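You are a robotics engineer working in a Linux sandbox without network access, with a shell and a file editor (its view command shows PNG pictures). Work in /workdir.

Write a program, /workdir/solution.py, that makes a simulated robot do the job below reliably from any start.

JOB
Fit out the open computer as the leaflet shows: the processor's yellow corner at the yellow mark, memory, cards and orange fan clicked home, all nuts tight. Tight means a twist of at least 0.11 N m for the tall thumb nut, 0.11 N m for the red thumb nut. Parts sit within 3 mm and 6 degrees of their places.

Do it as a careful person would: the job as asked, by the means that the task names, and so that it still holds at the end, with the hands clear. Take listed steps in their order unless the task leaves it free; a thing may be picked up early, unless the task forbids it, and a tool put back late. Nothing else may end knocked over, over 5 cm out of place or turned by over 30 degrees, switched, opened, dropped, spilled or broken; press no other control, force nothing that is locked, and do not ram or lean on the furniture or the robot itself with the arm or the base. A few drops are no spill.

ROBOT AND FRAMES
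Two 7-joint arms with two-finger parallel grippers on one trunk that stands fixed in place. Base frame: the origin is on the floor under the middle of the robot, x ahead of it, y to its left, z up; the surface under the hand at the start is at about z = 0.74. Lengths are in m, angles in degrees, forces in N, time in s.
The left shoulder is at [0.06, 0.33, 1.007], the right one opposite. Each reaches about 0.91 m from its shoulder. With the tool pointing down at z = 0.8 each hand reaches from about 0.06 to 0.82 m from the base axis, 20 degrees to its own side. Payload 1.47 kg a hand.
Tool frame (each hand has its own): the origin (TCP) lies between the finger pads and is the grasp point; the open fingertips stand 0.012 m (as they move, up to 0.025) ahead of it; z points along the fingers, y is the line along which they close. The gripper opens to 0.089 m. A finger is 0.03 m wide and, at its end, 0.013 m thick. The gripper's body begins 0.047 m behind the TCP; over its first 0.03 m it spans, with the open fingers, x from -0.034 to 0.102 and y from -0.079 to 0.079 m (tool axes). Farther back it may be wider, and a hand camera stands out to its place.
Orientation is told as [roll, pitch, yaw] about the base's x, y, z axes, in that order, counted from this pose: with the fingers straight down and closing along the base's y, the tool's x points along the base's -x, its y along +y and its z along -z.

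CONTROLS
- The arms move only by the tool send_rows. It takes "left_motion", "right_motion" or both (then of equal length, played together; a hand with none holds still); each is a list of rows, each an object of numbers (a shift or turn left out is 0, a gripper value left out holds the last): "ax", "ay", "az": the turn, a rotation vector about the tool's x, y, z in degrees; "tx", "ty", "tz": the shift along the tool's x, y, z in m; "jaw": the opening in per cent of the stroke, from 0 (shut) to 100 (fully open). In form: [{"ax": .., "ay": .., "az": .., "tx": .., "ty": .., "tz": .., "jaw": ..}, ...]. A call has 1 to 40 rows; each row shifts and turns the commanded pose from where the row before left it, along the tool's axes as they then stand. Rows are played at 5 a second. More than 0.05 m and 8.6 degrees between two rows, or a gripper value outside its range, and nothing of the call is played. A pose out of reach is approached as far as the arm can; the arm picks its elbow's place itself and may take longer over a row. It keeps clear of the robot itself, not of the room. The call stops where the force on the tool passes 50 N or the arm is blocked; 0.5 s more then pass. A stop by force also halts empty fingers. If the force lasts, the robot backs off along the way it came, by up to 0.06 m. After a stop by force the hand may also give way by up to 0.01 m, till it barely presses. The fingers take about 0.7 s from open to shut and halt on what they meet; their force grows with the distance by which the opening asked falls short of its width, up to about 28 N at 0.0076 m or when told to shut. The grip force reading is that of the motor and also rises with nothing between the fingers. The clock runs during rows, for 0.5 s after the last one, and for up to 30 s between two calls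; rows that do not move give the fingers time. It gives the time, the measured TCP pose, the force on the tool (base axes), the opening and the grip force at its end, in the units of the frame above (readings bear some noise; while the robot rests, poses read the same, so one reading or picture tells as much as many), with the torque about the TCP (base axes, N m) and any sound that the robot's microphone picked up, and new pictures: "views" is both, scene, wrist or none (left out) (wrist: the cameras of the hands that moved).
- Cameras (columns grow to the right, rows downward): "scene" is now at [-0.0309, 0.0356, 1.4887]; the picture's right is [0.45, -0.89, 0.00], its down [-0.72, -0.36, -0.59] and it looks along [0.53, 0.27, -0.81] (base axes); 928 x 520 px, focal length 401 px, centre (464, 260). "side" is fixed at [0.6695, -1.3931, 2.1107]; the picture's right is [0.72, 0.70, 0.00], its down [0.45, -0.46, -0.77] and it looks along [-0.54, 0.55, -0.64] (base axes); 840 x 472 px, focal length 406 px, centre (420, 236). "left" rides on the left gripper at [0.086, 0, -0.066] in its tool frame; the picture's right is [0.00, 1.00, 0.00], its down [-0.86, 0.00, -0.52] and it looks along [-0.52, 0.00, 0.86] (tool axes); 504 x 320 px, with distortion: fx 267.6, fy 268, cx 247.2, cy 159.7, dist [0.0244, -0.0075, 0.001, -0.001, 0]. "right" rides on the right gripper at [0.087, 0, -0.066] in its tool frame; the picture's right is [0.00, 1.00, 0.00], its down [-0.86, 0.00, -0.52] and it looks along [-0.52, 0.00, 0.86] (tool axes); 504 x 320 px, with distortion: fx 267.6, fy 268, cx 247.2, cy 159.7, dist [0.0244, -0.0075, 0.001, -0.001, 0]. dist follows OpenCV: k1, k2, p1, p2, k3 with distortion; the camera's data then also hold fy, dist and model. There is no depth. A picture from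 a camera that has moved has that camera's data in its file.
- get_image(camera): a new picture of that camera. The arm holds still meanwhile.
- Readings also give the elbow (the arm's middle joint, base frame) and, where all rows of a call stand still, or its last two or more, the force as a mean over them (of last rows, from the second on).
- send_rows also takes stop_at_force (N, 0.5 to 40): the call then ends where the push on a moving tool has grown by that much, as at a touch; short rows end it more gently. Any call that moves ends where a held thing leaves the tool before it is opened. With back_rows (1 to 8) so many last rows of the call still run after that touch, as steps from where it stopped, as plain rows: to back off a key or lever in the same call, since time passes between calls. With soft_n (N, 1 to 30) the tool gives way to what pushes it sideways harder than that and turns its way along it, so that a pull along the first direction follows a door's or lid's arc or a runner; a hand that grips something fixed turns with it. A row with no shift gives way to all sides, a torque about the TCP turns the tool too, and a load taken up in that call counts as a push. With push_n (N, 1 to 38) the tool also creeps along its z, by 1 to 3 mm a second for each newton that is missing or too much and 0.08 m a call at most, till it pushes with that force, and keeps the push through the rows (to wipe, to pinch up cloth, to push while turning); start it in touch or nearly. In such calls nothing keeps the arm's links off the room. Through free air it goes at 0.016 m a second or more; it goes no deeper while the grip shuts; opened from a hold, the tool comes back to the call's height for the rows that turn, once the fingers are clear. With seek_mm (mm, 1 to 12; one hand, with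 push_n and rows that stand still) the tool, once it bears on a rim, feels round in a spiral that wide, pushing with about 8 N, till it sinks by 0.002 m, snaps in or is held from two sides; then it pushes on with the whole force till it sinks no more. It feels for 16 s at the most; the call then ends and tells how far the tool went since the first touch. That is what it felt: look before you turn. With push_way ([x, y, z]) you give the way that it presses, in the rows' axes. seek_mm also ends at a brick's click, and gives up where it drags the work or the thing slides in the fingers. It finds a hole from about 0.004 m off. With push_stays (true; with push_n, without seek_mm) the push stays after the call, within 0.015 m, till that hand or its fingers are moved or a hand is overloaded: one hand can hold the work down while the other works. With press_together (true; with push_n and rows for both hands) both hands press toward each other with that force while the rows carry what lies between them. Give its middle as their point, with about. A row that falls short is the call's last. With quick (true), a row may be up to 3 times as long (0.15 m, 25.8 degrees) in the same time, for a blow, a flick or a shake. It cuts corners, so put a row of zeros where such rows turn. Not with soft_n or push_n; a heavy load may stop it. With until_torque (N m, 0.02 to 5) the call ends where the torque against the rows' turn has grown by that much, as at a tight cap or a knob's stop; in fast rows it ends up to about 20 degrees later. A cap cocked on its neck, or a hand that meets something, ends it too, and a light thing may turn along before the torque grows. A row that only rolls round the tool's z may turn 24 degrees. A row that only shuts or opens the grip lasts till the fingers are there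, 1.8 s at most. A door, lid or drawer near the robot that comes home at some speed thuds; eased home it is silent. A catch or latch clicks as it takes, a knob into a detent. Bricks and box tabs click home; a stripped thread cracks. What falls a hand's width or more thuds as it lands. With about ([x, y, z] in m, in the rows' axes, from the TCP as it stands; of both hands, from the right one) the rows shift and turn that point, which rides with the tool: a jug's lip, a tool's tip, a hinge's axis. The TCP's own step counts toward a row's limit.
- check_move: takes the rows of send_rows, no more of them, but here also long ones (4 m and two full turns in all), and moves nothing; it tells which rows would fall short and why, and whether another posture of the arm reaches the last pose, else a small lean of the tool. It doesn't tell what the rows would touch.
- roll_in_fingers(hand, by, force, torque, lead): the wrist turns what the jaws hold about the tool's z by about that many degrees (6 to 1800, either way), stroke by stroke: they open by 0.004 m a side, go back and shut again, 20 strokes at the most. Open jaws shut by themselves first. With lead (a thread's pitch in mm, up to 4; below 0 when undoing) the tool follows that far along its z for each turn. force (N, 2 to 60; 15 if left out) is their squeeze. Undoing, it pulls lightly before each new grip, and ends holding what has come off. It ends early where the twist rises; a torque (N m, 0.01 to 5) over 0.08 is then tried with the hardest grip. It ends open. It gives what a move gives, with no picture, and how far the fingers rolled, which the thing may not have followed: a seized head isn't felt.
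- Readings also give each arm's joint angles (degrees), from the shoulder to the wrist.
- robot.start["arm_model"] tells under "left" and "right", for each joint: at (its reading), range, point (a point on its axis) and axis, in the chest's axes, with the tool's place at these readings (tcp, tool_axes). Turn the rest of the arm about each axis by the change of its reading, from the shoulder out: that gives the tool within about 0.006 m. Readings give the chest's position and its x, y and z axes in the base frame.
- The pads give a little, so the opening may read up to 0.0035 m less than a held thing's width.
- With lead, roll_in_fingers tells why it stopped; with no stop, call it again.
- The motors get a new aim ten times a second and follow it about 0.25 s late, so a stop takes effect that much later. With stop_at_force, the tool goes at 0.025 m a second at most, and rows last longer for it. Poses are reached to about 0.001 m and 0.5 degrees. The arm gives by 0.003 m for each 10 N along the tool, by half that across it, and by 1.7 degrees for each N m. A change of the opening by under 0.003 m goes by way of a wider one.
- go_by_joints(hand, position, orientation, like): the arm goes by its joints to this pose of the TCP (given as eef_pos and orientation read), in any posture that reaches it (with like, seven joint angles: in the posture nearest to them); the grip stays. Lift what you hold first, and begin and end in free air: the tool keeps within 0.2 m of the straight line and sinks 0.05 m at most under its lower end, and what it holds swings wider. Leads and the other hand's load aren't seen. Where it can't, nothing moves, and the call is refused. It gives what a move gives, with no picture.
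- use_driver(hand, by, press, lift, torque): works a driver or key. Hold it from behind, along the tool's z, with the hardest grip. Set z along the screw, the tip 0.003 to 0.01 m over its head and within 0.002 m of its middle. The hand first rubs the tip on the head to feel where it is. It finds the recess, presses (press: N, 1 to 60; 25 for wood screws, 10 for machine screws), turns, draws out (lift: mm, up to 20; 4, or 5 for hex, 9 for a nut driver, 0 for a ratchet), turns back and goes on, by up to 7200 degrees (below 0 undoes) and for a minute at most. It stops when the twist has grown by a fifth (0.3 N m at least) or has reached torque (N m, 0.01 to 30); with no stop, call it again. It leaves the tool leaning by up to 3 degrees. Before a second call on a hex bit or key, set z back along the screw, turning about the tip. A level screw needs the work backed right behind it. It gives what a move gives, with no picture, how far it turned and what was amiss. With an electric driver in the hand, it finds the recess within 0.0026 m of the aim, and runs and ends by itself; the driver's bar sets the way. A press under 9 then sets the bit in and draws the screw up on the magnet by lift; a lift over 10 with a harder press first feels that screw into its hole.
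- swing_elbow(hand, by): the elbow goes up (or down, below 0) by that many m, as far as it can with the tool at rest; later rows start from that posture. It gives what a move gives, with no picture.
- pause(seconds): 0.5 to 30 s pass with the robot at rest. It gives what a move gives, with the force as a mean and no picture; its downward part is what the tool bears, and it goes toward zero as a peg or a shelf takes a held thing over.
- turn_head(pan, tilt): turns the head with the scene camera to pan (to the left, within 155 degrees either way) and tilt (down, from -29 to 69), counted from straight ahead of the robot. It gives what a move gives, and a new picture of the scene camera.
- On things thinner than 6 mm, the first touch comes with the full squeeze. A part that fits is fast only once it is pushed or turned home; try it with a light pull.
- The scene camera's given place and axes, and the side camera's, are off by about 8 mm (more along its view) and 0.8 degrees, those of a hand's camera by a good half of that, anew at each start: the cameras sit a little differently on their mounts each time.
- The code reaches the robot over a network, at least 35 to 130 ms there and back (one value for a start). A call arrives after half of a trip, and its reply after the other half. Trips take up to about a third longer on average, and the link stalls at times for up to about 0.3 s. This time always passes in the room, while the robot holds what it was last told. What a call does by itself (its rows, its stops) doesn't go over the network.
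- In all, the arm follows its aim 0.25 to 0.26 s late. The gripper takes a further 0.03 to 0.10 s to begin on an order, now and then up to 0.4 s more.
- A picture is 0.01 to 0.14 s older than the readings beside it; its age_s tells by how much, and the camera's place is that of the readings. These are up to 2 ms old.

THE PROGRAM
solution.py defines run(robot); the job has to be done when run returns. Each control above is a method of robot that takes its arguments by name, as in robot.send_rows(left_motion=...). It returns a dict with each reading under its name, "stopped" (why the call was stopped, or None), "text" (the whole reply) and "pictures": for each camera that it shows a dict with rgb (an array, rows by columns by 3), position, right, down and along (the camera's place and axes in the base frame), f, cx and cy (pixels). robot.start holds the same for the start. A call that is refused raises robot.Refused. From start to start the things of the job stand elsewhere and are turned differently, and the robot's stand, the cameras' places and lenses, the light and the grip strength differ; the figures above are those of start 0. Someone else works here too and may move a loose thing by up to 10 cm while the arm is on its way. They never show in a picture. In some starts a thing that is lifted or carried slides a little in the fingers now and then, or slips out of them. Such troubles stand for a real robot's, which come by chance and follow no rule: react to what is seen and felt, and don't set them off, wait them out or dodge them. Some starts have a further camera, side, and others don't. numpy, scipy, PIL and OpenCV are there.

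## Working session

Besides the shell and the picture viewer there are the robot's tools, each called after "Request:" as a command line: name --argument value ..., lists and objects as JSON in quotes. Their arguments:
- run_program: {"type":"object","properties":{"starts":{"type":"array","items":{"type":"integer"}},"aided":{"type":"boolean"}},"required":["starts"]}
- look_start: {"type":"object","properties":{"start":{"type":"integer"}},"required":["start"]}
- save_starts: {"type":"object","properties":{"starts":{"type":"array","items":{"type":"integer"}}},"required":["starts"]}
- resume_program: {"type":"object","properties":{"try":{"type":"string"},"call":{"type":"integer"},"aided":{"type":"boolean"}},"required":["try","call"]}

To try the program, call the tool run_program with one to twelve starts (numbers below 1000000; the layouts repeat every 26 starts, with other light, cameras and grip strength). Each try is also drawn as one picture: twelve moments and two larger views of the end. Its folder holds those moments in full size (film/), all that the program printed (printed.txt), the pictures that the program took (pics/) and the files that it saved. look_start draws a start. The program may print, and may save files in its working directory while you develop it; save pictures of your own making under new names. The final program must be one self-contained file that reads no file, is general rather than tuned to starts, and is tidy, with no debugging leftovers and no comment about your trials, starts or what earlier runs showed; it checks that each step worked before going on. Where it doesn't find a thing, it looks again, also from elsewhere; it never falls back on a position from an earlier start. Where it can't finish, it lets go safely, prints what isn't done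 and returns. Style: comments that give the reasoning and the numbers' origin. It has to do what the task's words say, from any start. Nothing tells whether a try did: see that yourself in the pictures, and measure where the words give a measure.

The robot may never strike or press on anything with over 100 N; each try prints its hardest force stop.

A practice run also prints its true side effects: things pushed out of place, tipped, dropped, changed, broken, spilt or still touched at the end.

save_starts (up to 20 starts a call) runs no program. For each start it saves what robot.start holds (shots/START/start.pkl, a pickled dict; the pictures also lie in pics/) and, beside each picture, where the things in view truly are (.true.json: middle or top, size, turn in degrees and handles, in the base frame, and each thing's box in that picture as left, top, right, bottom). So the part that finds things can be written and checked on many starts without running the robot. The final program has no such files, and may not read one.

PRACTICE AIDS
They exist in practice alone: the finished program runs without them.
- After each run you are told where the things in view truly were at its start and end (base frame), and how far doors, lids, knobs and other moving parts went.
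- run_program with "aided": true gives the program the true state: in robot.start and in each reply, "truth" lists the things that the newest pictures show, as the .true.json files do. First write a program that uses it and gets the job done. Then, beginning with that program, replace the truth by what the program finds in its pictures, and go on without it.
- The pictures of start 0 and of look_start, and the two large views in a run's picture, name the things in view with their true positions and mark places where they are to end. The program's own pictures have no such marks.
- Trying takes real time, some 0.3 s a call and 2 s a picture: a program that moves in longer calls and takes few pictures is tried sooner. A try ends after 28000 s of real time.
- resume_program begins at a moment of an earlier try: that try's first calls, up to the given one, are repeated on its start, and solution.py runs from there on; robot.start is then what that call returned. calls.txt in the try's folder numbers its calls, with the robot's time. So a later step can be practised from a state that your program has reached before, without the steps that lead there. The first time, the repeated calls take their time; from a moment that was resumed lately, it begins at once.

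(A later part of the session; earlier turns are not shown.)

```bash
cd /workdir; python3 -c "
import pickle,cv2,numpy as np
for part,rng in enumerate([range(0,9),range(9,18),range(18,26)]):
  ims=[]
  for s in rng:
    d=pickle.load(open(f'shots/{s}/start.pkl','rb'))
    a=[]
    for c in ('left','right'):
        im=d['pictures'][c]['rgb'][::-1,::-1,::-1]
        if s in (0,1,2,3): print(s,c,im.shape,d['pictures'][c]['f'],d['pictures'][c].get('dist'))
        a.append(cv2.resize(im,(504,320)))
    im=np.hstack(a)
    cv2.putText(im,str(s),(5,25),0,1,(0,255,255),2)
    ims.append(im)
  while len(ims)<10: ims.append(ims[0]*0)
  cv2.imwrite(f'tmp/w{part}.png',np.vstack([np.hstack(ims[i*2:i*2+2]) for i in range(5)]))
print(d.keys()); print(d.get('arm_model'))
"
```

```text
0 left (320, 504, 3) 267.6 [ 0.0244 -0.0075  0.001  -0.001   0.    ]
0 right (320, 504, 3) 267.6 [ 0.0244 -0.0075  0.001  -0.001   0.    ]
1 left (320, 504, 3) 267.6 [ 0.0244 -0.0075  0.001  -0.001   0.    ]
1 right (320, 504, 3) 267.6 [ 0.0244 -0.0075  0.001  -0.001   0.    ]
2 left (320, 504, 3) 267.6 [ 0.0244 -0.0075  0.001  -0.001   0.    ]
2 right (320, 504, 3) 267.6 [ 0.0244 -0.0075  0.001  -0.001   0.    ]
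3 left (320, 504, 3) 267.6 [ 0.0244 -0.0075  0.001  -0.001   0.    ]
3 right (320, 504, 3) 267.6 [ 0.0244 -0.0075  0.001  -0.001   0.    ]
dict_keys(['stopped', 'text', 'time_s', 'left_eef_pos', 'left_orientation', 'left_force', 'left_ft_torque', 'left_width', 'left_finger_force', 'left_joint angles', 'left_elbow', 'right_eef_pos', 'right_orientation', 'right_force', 'right_ft_torque', 'right_width', 'right_finger_force', 'right_joint angles', 'right_elbow', 'chest position', 'chest axes', 'pictures'])
None
```

View /workdir/tmp/w0.png

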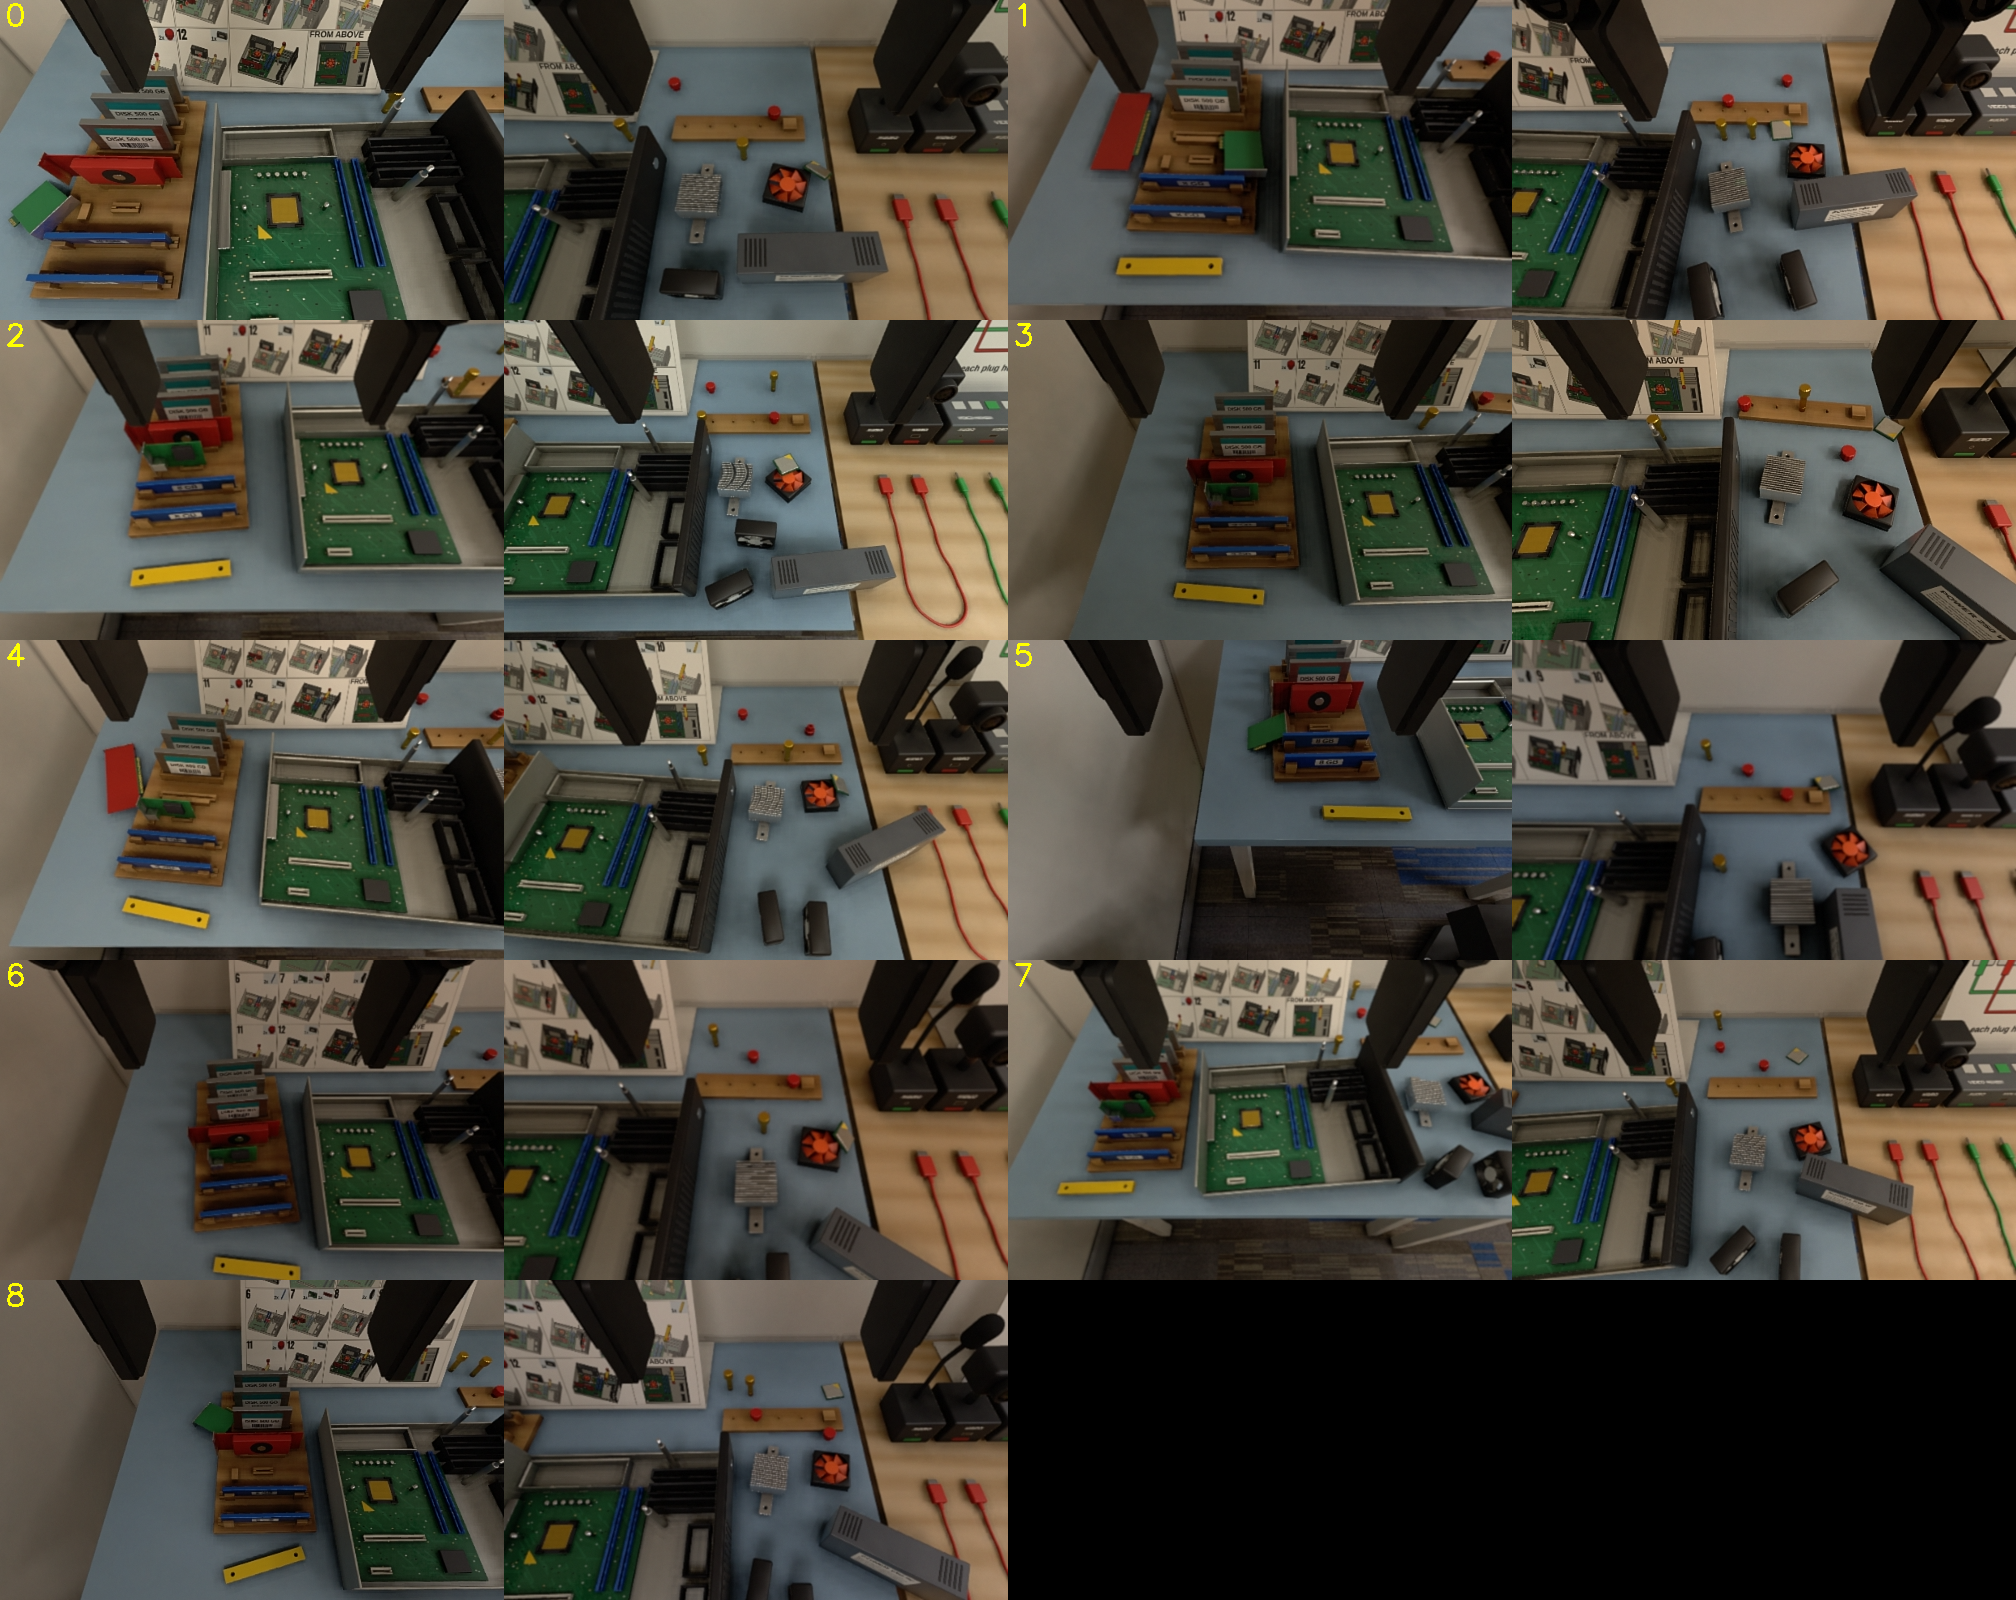

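View /workdir/runs/003_start5/pics/000_scene.png

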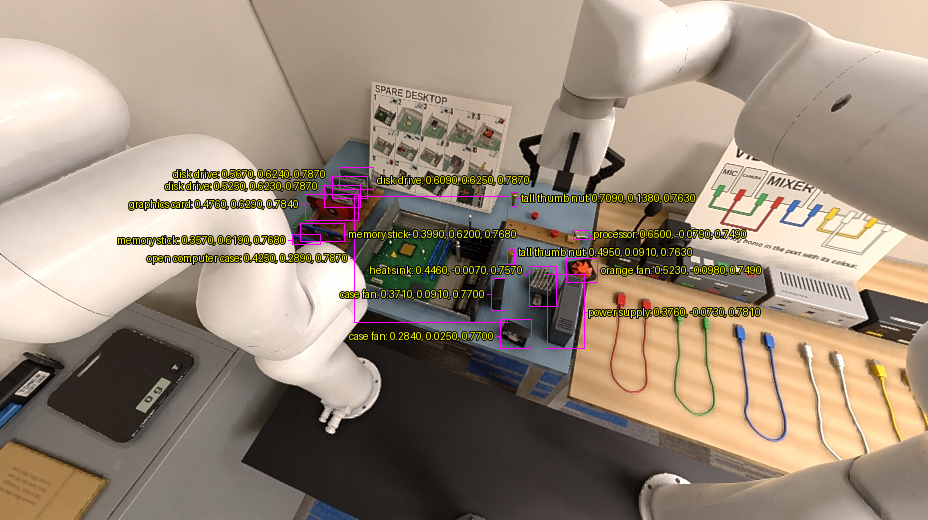

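View /workdir/tmp/w1.png

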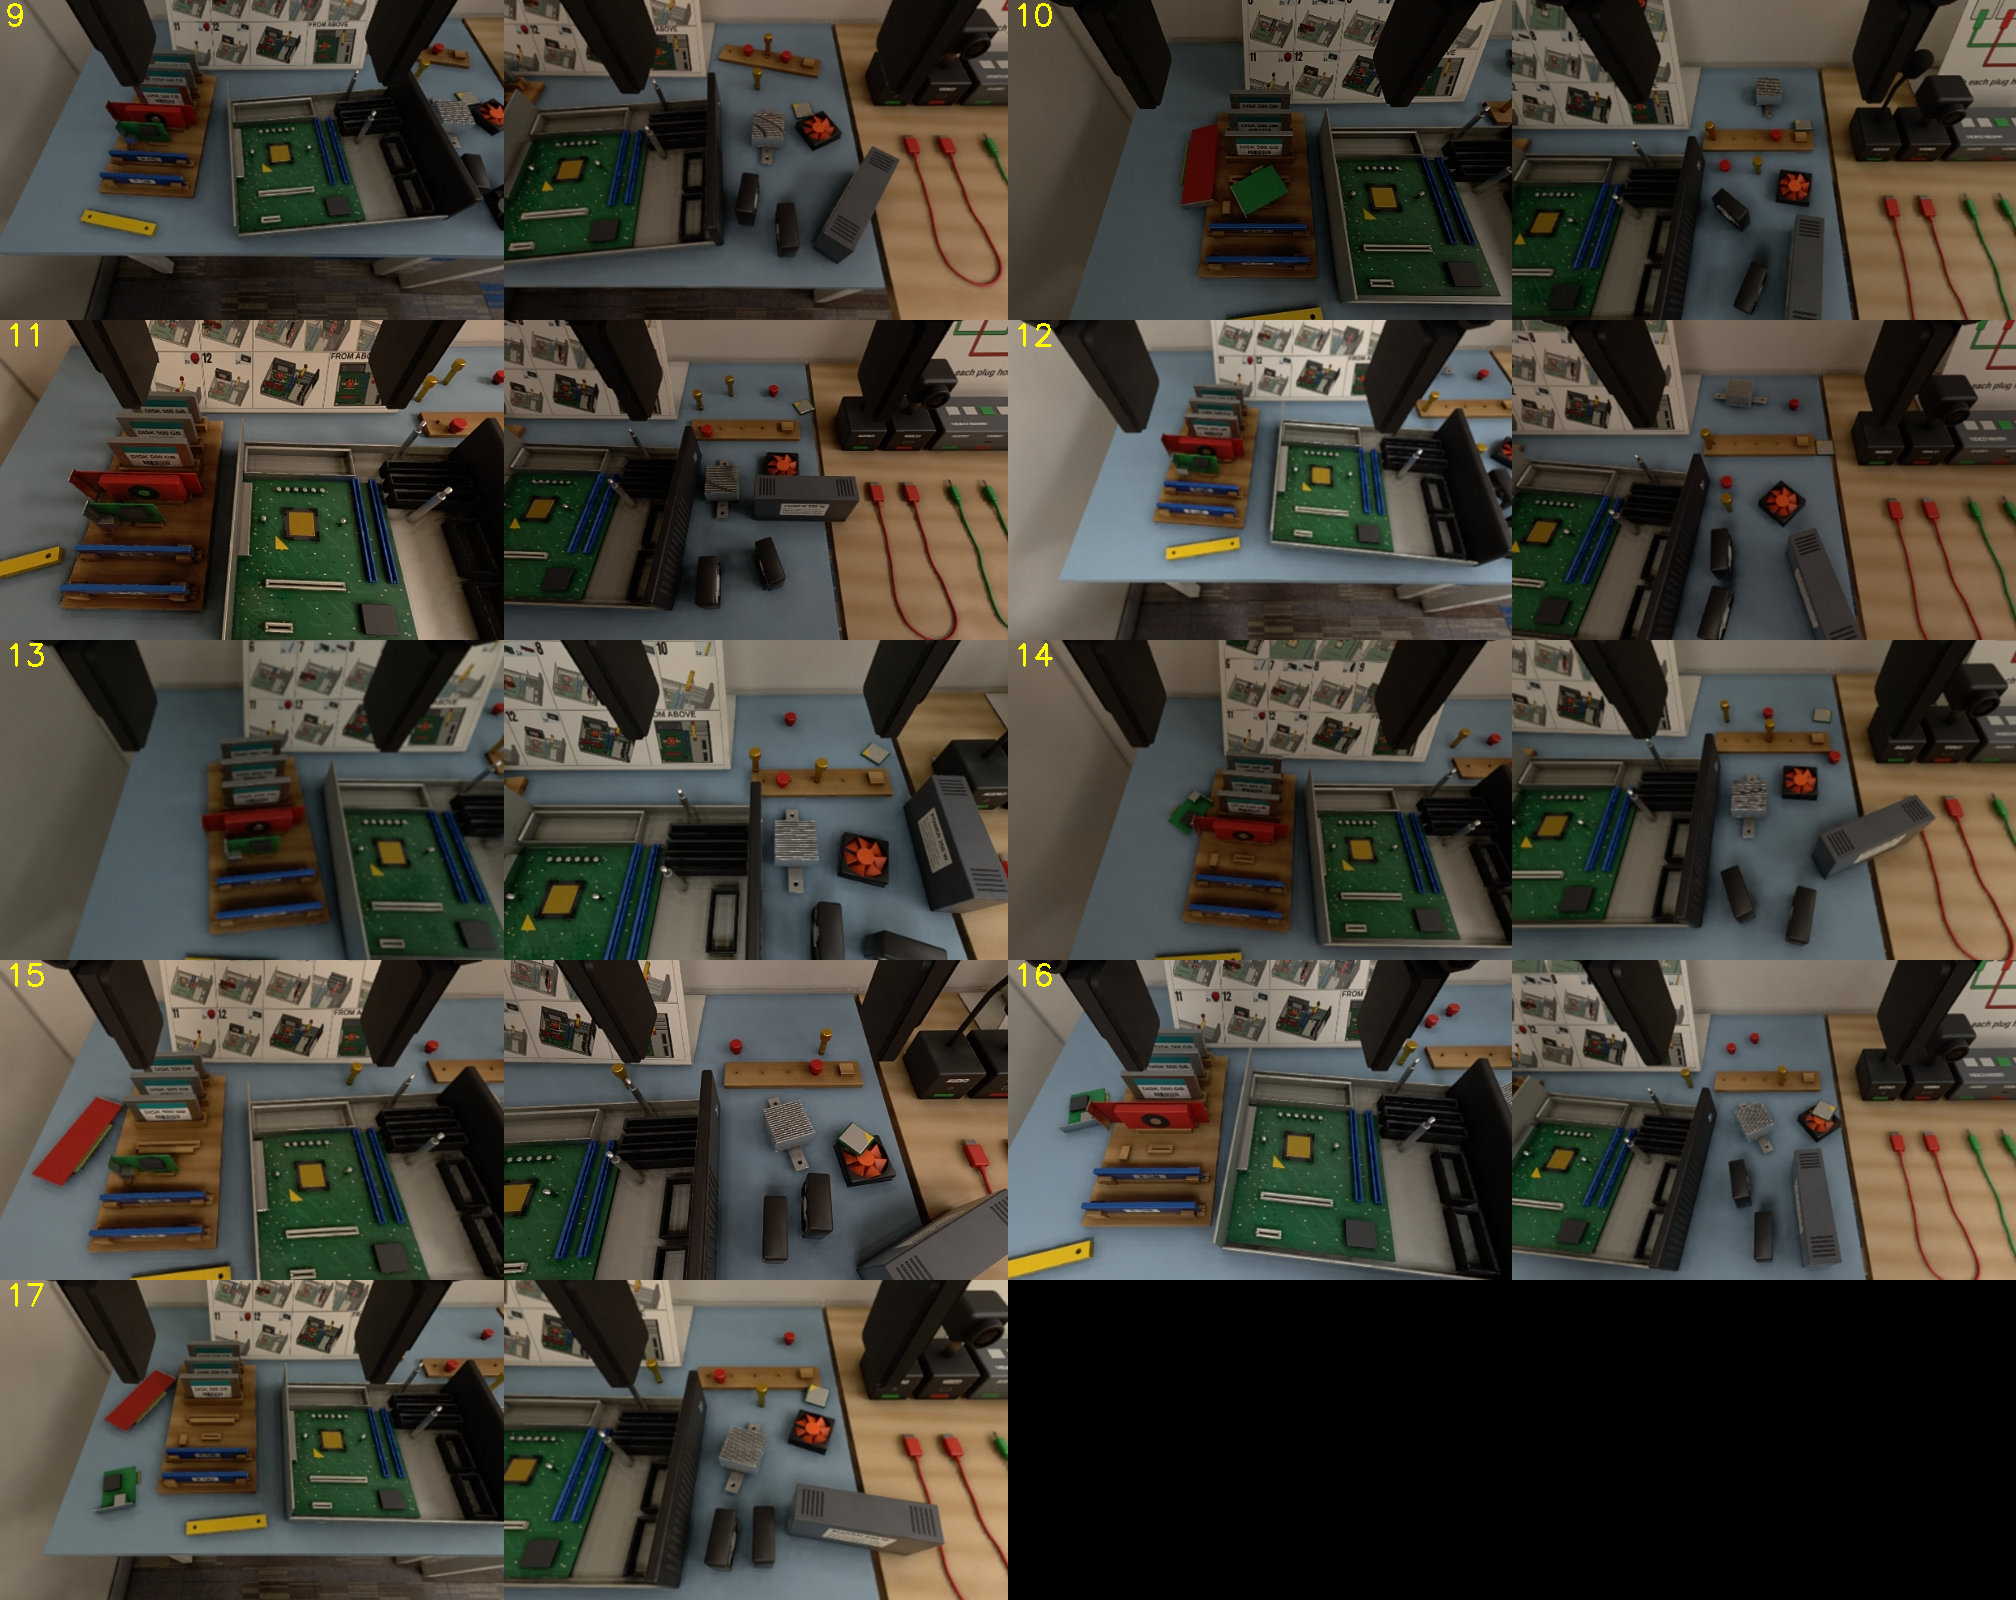

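View /workdir/tmp/w2.png

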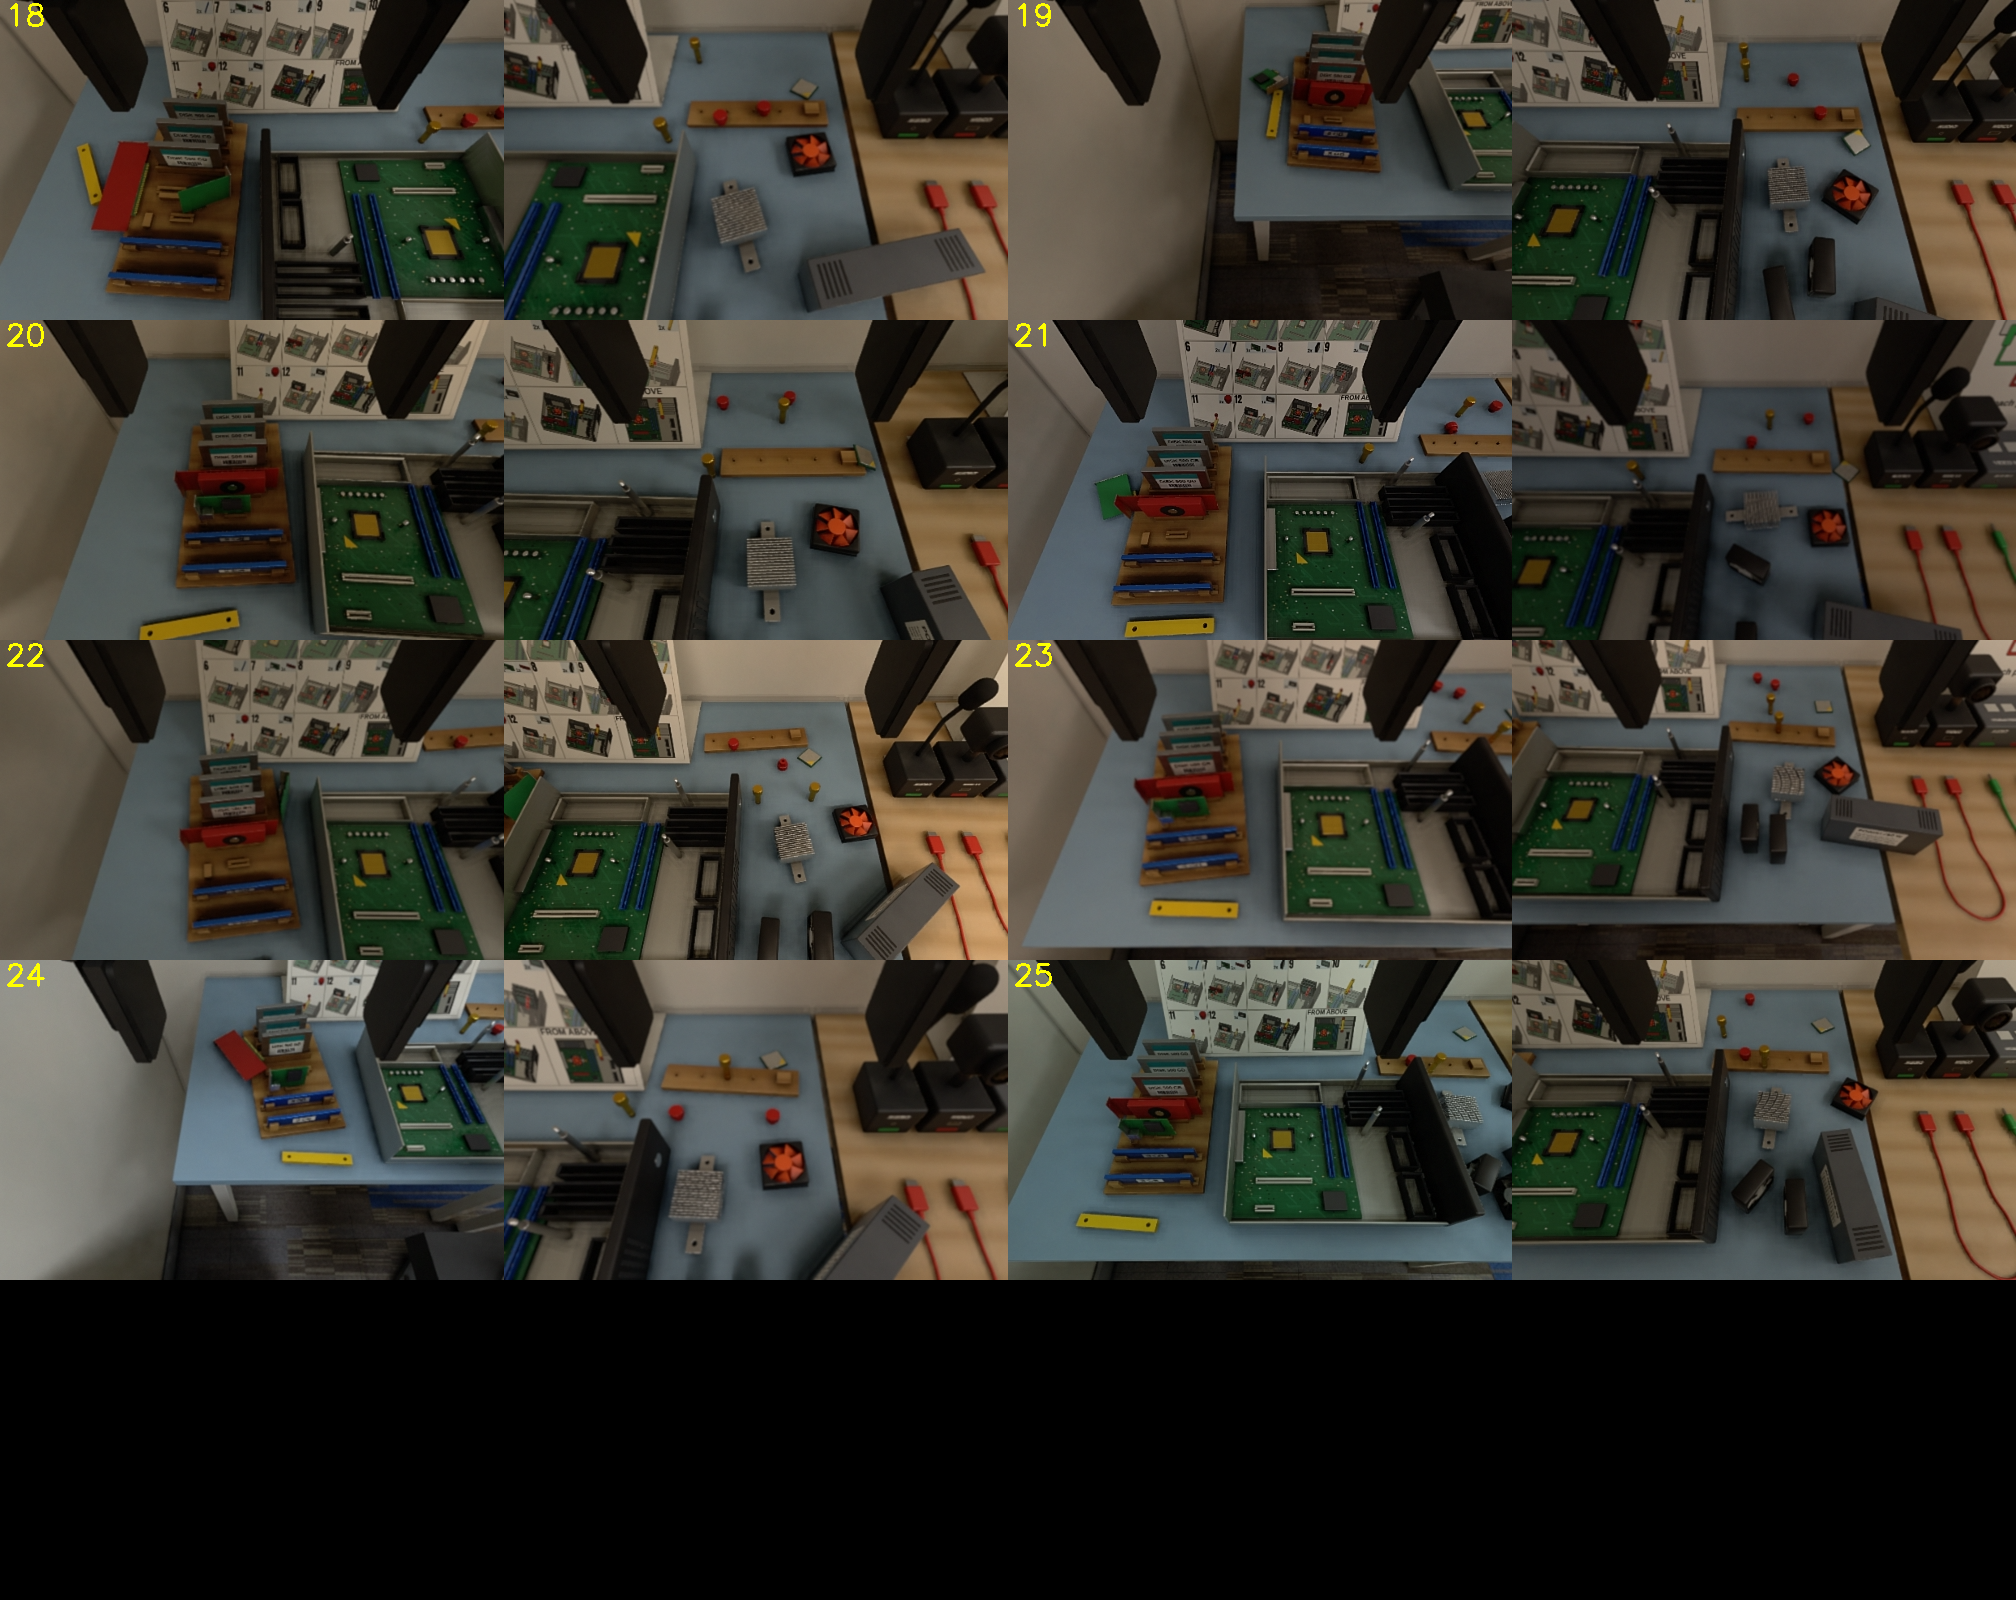

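```bash
cd /workdir; mkdir -p dev; cat > dev/base0.py <<'EOF'
import numpy as np, time, os, sys, pickle
from scipy.spatial.transform import Rotation as Rot
R0=np.diag([-1.,1,-1])
def ori2R(o): return Rot.from_euler('xyz',o,degrees=True).as_matrix()@R0
def R2ori(R): return Rot.from_matrix(R@R0).as_euler('xyz',degrees=True)
class B:
    def __init__(s,robot):
        s.r=robot; s.last=robot.start
    def pose(s,h): return np.array(s.last[h+'_eef_pos']),ori2R(s.last[h+'_orientation'])
    def rows(s,h,p,R,step=0.04,ang=8,jaw=None):
        p0,Ra=s.pose(h)
        rv=Rot.from_matrix(Ra.T@R).as_rotvec()
        n=int(max(1,np.ceil(np.linalg.norm(p-p0)/step),np.ceil(np.degrees(np.linalg.norm(rv))/ang)))
        out=[];Rc=Ra
        for i in range(n):
            t=Rc.T@((p-p0)/n); a=np.degrees(rv/n)
            row=dict(tx=t[0],ty=t[1],tz=t[2],ax=a[0],ay=a[1],az=a[2])
            if jaw is not None: row['jaw']=jaw
            out.append({k:float(v) for k,v in row.items()})
            Rc=Rc@Rot.from_rotvec(rv/n).as_matrix()
        return out
    def move(s,h,p,o,step=0.04,jaw=None,**kw):
        R=ori2R(o) if np.ndim(o)==1 else o
        t=time.time()
        rows=s.rows(h,np.array(p,float),R,step,jaw=jaw)
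        for i in range(0,len(rows),40):
            s.last=s.r.send_rows(**{h+'_motion':rows[i:i+40]},**kw)
        print('move',h,np.round(p,4),np.round(R2ori(R),1),'->',s.last[h+'_eef_pos'],s.last[h+'_orientation'],s.last['stopped'],s.last[h+'_joint angles'],len(rows),'rows t',s.last['time_s'],'real',round(time.time()-t,2))
        return s.last
    def pic(s,c):
        t=time.time()
        r=s.r.get_image(camera=c); print('pic',round(time.time()-t,2))
        return r
EOF
cat dev/base0.py > solution.py; cat >> solution.py <<'EOF'
def run(robot):
    print(os.getcwd(), os.listdir('.'), sys.version, os.cpu_count())
    print({k:v for k,v in robot.start.items() if k not in('pictures','text')})
    b=B(robot)
    b.move('right',[0.4,-0.2,1.05],[0,0,0])
    print(b.last['text'])
    for y in (0.5,0.4,0.3):
      for x,z in ((0.62,1.03),(0.60,0.95),(0.60,0.88)):
        if z<0.9: continue
        b.move('left',[x,y,z],[0,-35,0])
        r=b.pic('left')
    print(r['text'], r.keys())
    for y in (0.3,0.4,0.5):
        b.move('left',[0.62,y,0.92],[0,-20,0])
        r=b.pic('left')
EOF
```

```text
(no output)
```

Request:
run_program --starts '[0]' --aided true

```text
start 0: the program ran to its end; ended at 16 s after 19 calls; force stops 0; side effects: none; picture: runs/004_start0/film.png
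truly, at the start (base frame, m): open computer case middle [0.466, 0.351, 0.787], turned -88.0 degrees; processor middle [0.58, -0.043, 0.754], turned 142.0 degrees; heat sink middle [0.534, 0.127, 0.757], turned -2.0 degrees; disk drive middle [0.556, 0.63, 0.787], turned -90.0 degrees; disk drive middle [0.598, 0.63, 0.787], turned -90.0 degrees; disk drive middle [0.64, 0.629, 0.787], turned -90.0 degrees; case fan middle [0.421, 0.118, 0.77], turned -3.0 degrees; case fan middle [0.338, 0.039, 0.77], turned 56.0 degrees; power supply middle [0.446, -0.008, 0.781], turned 91.0 degrees; tall thumb nut middle [0.645, 0.259, 0.763], turned 115.0 degrees; tall thumb nut middle [0.609, 0.07, 0.763], turned 130.0 degrees; orange fan middle [0.554, 0.005, 0.749], turned -106.0 degrees; memory stick middle [0.388, 0.631, 0.768], turned 0.0 degrees; memory stick middle [0.43, 0.631, 0.768], turned 0.0 degrees; graphics card middle [0.508, 0.638, 0.784], turned -91.0 degrees; network card middle [0.473, 0.739, 0.749], turned 58.0 degrees
truly, at the end (base frame, m): open computer case middle [0.466, 0.351, 0.787], turned -88.0 degrees; processor middle [0.58, -0.043, 0.754], turned 142.0 degrees; heat sink middle [0.534, 0.127, 0.757], turned -2.0 degrees; disk drive middle [0.556, 0.63, 0.787], turned -90.0 degrees; disk drive middle [0.598, 0.63, 0.787], turned -90.0 degrees; disk drive middle [0.64, 0.629, 0.787], turned -90.0 degrees; case fan middle [0.421, 0.118, 0.77], turned -3.0 degrees; case fan middle [0.338, 0.039, 0.77], turned 56.0 degrees; power supply middle [0.446, -0.008, 0.781], turned 91.0 degrees; tall thumb nut middle [0.645, 0.259, 0.763], turned 115.0 degrees; tall thumb nut middle [0.609, 0.07, 0.763], turned 130.0 degrees; orange fan middle [0.554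, 0.005, 0.749], turned -106.0 degrees; graphics card middle [0.508, 0.638, 0.784], turned -91.0 degrees; network card middle [0.473, 0.739, 0.749], turned 58.0 degrees; red thumb nut middle [0.763, 0.203, 0.75], turned 69.0 degrees; red thumb nut middle [0.684, 0.021, 0.76], turned -49.0 degrees
0, 0.0] None [26.4, -22.5, -4.7, 125.4, -1.8, 77.0, -157.6] 7 rows t 2.2 real 2.58
time_s: 2.2
left_eef_pos: [0.44, 0.4645, 1.0165]
left_orientation: [0.0, 0.1, 0.0]
left_force: [0.8, 0.3, 0.6]
left_ft_torque: [0.0, -0.04, -0.01]
left_width: 0.0887
left_finger_force: 0.1
left_joint angles: [-67.3, -19.6, 42.0, 123.2, 13.6, 72.2, 148.7]
left_elbow: [0.0673, 0.2608, 1.2939]
right_eef_pos: [0.4006, -0.2009, 1.0499]
right_orientation: [0.0, 0.0, 0.0]
right_force: [-0.2, -0.2, 0.1]
right_ft_torque: [0.0, 0.02, 0.0]
right_width: 0.0888
right_finger_force: 0.0
right_joint angles: [26.4, -22.5, -4.7, 125.4, -1.8, 77.0, -157.6]
right_elbow: [0.0071, -0.3621, 1.2989]
right joints allow a turn about the tool's z of: [360.0, -20.0]
chest position: [0.001, -0.0, 1.0066]
chest axes: [[1.0, -0.0001, 0.0], [0.0001, 1.0, 0.0], [0.0, 0.0, 1.0]]
head pan, tilt: [26.7, 53.8]
move left [0.62 0.5  1.03] [  0. -35.   0.] -> [0.6221, 0.4992, 1.03] [-0.2, -35.0, 0.3] None [-63.2, 0.4, 44.5, 119.6, 22.0, 28.4, 145.0] 5 rows t 3.9 real 2.02
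pic 0.98
move left [0.6  0.5  0.95] [  0. -35.   0.] -> [0.6, 0.5, 0.9508] [-0.1, -35.2, -0.2] None [-61.7, 4.3, 44.2, 129.6, 29.6, 15.7, 135.0] 3 rows t 5.2 real 1.4
pic 1.42
move left [0.62 0.4  1.03] [  0. -35.   0.] -> [0.6206, 0.4008, 1.0296] [0.5, -34.8, -0.2] None [-62.0, -7.0, 53.3, 125.2, 21.8, 25.6, 155.8] 4 rows t 6.8 real 1.77
pic 0.96
move left [0.6  0.4  0.95] [  0. -35.   0.] -> [0.5987, 0.4, 0.9479] [-0.1, -35.1, 0.0] None [-59.2, -1.6, 53.2, 136.0, 25.1, 10.9, 151.0] 3 rows t 8.1 real 1.54
pic 0.98
move left [0.62 0.3  1.03] [  0. -35.   0.] -> [0.6184, 0.3006, 1.031] [0.0, -35.1, 0.1] None [-58.2, -10.9, 60.3, 126.8, 16.6, 24.3, 171.6] 4 rows t 9.6 real 1.77
pic 0.97
move left [0.6  0.3  0.95] [  0. -35.   0.] -> [0.6012, 0.3001, 0.9489] [-0.1, -34.9, -0.1] None [-79.0, -8.8, 84.5, 136.5, 24.2, 10.4, 165.6] 3 rows t 11.0 real 1.57
pic 1.39
taken dict_keys(['stopped', 'text', 'taken', 'truth', 'pictures'])
move left [0.62 0.3  0.92] [  0. -20.   0.] -> [0.6212, 0.2998, 0.9207] [-0.2, -19.9, 0.1] None [-114.7, -19.2, 115.4, 120.6, 29.2, 33.7, 163.0] 2 rows t 12.2 real 1.31
pic 0.96
move left [0.62 0.4  0.92] [  0. -20.   0.] -> [0.6198, 0.3988, 0.9204] [0.2, -19.9, 0.0] None [-127.2, -19.3, 116.6, 119.5, 34.0, 35.7, 148.5] 3 rows t 14.2 real 2.28
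pic 0.92
move left [0.62 0.5  0.92] [  0. -20.   0.] -> [0.6184, 0.5022, 0.9201] [0.0, -20.3, -0.1] None [-145.9, -22.8, 122.8, 113.5, 41.0, 40.3, 133.4] 3 rows t 15.7 real 1.72
pic 0.99
```

```bash
cd /workdir; ls runs/004_start0 runs/004_start0/*/; head -c 5000 runs/004_start0/printed.txt | cut -c1-3500 | head -3; cat runs/004_start0/calls.txt | head; python3 -c "
import cv2,glob,numpy as np
f=sorted(glob.glob('runs/004_start0/pics/*left.png'))[1:]
ims=[cv2.imread(x)[::-1,::-1] for x in f]
cv2.imwrite('tmp/a.png',np.vstack([np.hstack(ims[i*3:i*3+3]) for i in range(3)]))
"
```

```text
runs/004_start0:
calls.txt
film
film.png
pics
printed.txt
solution.py

runs/004_start0/film/:
00_0s.png
01_0s.png
02_5s.png
03_5s.png
04_5s.png
05_5s.png
06_11s.png
07_11s.png
08_11s.png
09_11s.png
10_16s.png
11_16s.png

runs/004_start0/pics/:
000_left.json
000_left.png
000_right.json
000_right.png
000_scene.json
000_scene.png
000_side.json
000_side.png
003_left.json
003_left.png
006_left.json
006_left.png
008_left.json
008_left.png
010_left.json
010_left.png
012_left.json
012_left.png
015_left.json
015_left.png
017_left.json
017_left.png
019_left.json
019_left.png
021_left.json
021_left.png
/workdir/runs/004_start0 ['.link', 'solution.py', 'printed.txt', 'pics'] 3.13.15 (main, Aug  5 2026, 12:25:43) [GCC 15.3.0] 2
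{'stopped': None, 'time_s': 0.0, 'left_eef_pos': [0.4399, 0.4646, 1.0165], 'left_orientation': [0.0, 0.1, 0.0], 'left_force': [1.3, 1.0, 0.2], 'left_ft_torque': [0.0, -0.01, 0.01], 'left_width': 0.0887, 'left_finger_force': 0.0, 'left_joint angles': [-67.3, -19.6, 42.0, 123.2, 13.6, 72.1, 148.7], 'left_elbow': [0.0673, 0.2608, 1.2939], 'right_eef_pos': [0.4603, 0.0417, 1.043], 'right_orientation': [-0.1, 0.0, 0.0], 'right_force': [-0.2, -0.1, -0.4], 'right_ft_torque': [-0.01, 0.02, -0.03], 'right_width': 0.0888, 'right_finger_force': 0.1, 'right_joint angles': [37.5, 13.6, 6.2, 87.6, -1.5, 78.9, -136.2], 'right_elbow': [0.1507, -0.2535, 1.2801], 'chest position': [0.001, -0.0, 1.0066], 'chest axes': [[1.0, 0.0004, 0.0], [-0.0004, 1.0, 0.0], [0.0, 0.0, 1.0]], 'head pan, tilt': [26.7, 53.8], 'truth': [{'name': 'open computer case', 'centre': [0.466, 0.351, 0.787], 'size': [0.331, 0.27, 0.094], 'yaw': -88.0, 'tilt': 0, 'foot_top_z': [0.74, 0.834]}, {'name': 'processor', 'centre': [0.58, -0.043, 0.754], 'size': [0.038, 0.038, 0.005], 'yaw': 142.0, 'tilt': 39, 'foot_top_z': [0.74, 0.767]}, {'name': 'heat sink', 'centre': [0.534, 0.127, 0.757], 'size': [0.12, 0.054, 0.035], 'yaw': -2.0, 'tilt': 0, 'foot_top_z': [0.74, 0.775]}, {'name': 'disk drive', 'centre': [0.556, 0.63, 0.787], 'size': [0.1, 0.01, 0.07], 'yaw': -90.0, 'tilt': 0, 'foot_top_z': [0.752, 0.822]}, {'name': 'disk drive', 'centre': [0.598, 0.63, 0.787], 'size': [0.1, 0.01, 0.07], 'yaw': -90.0, 'tilt': 0, 'foot_top_z': [0.752, 0.822]}, {'name': 'disk drive', 'centre': [0.64, 0.629, 0.787], 'size': [0.1, 0.01, 0.07], 'yaw': -90.0, 'tilt': 0, 'foot_top_z': [0.752, 0.822]}, {'name': 'case fan', 'centre': [0.421, 0.118, 0.77], 'size': [0.025, 0.06, 0.06], 'yaw': -3.0, 'tilt': 0, 'foot_top_z': [0.74, 0.8]}, {'name': 'case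 fan', 'centre': [0.338, 0.039, 0.77], 'size': [0.025, 0.06, 0.06], 'yaw': 56.0, 'tilt': 0, 'foot_top_z': [0.74, 0.8]}, {'name': 'power supply', 'centre': [0.446, -0.008, 0.781], 'size': [0.15, 0.04, 0.082], 'yaw': 91.0, 'tilt': 0, 'foot_top_z': [0.74, 0.821]}, {'name': 'tall thumb nut', 'centre': [0.645, 0.259, 0.763], 'size': [0.018, 0.018, 0.047], 'yaw': 115.0, 'tilt': 0, 'foot_top_z': [0.74, 0.787]}, {'name': 'tall thumb nut', 'centre': [0.609, 0.07, 0.763], 'size': [0.018, 0.018, 0.047], 'yaw': 130.0, 'tilt': 0, 'foot_top_z': [0.74, 0.787]}, {'name': 'orange fan', 'centre': [0.554, 0.005, 0.749], 'size': [0.06, 0.06, 0.019], 'yaw': -106.0, 'tilt': 0, 'foot_top_z': [0.74, 0.759]}, {'name': 'memory stick', 'centre': [0.388, 0.631, 0.768], 'size': [0.006, 0.133, 0.033], 'yaw': 0.0, 'tilt': 0, 'foot_top_z': [0.752, 0.785]}, {'name': 'memory stick', 'centre': [0.43, 0.631, 0.768], 'size': [0.006, 0.133, 0.033], 'yaw': 0.0, 'tilt': 0, 'foot_top_z': [0.752, 0.785]}, {'name': 'graphics card', 'centre': [0.508, 0.638, 0.784], 'size': [0.146, 0.017, 0.064], 'yaw': -91.0, 'tilt': 0, 'foot_top_z': [0.752, 0.816]}, {'name': 'network card', 'centre': [0.473, 0.739, 0.749], 'size': [0.073, 0.017, 0.064], 'yaw': 58.0, 'tilt': 90, 'foot_top_z': [0.728, 0.769]}], 'arm_model': {'left': {'at': [-67.33, -19.6, 42.0, 123.2, 13.63, 72.14, 148.74], 'range': [[-175.0, 175.0], [-116.0, 118.0], [-175.0, 175.0], [-3.0, 181.0], [-175.0, 175.0], [-95.0, 178.0], [-175.0, 175.0]], 'point': [[0.06, 0.33, 0.0], [0.06, 0.33, 0.0], [0.0221, 0.2393, 0.276], [0.0687, 0.2597, 0.2891], [0.3765, 0.4253, 0.2556], [0.3765, 0.4253, 0.2556], [0.4414, 0.4648, 0.1585]], 'axis': [[0.0, 0.0, -1.0], [-0.9227, 0.3
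move right [ 0.4  -0.2   1.05] [0. 0. 0.] -> [0.4006, -0.2009, 1.0499] [0.0, 0.0, 0.0] None [26.4, -22.5, -4.7, 125.4, -1.8, 77.0, -157.6] 7 rows t 2.2 real 2.58
1 2.2 s send_rows
2 3.9 s send_rows
3 4.0 s get_image
4 5.2 s send_rows
5 5.3 s get_image
6 6.8 s send_rows
7 6.8 s get_image
8 8.1 s send_rows
9 8.2 s get_image
10 9.6 s send_rows
```

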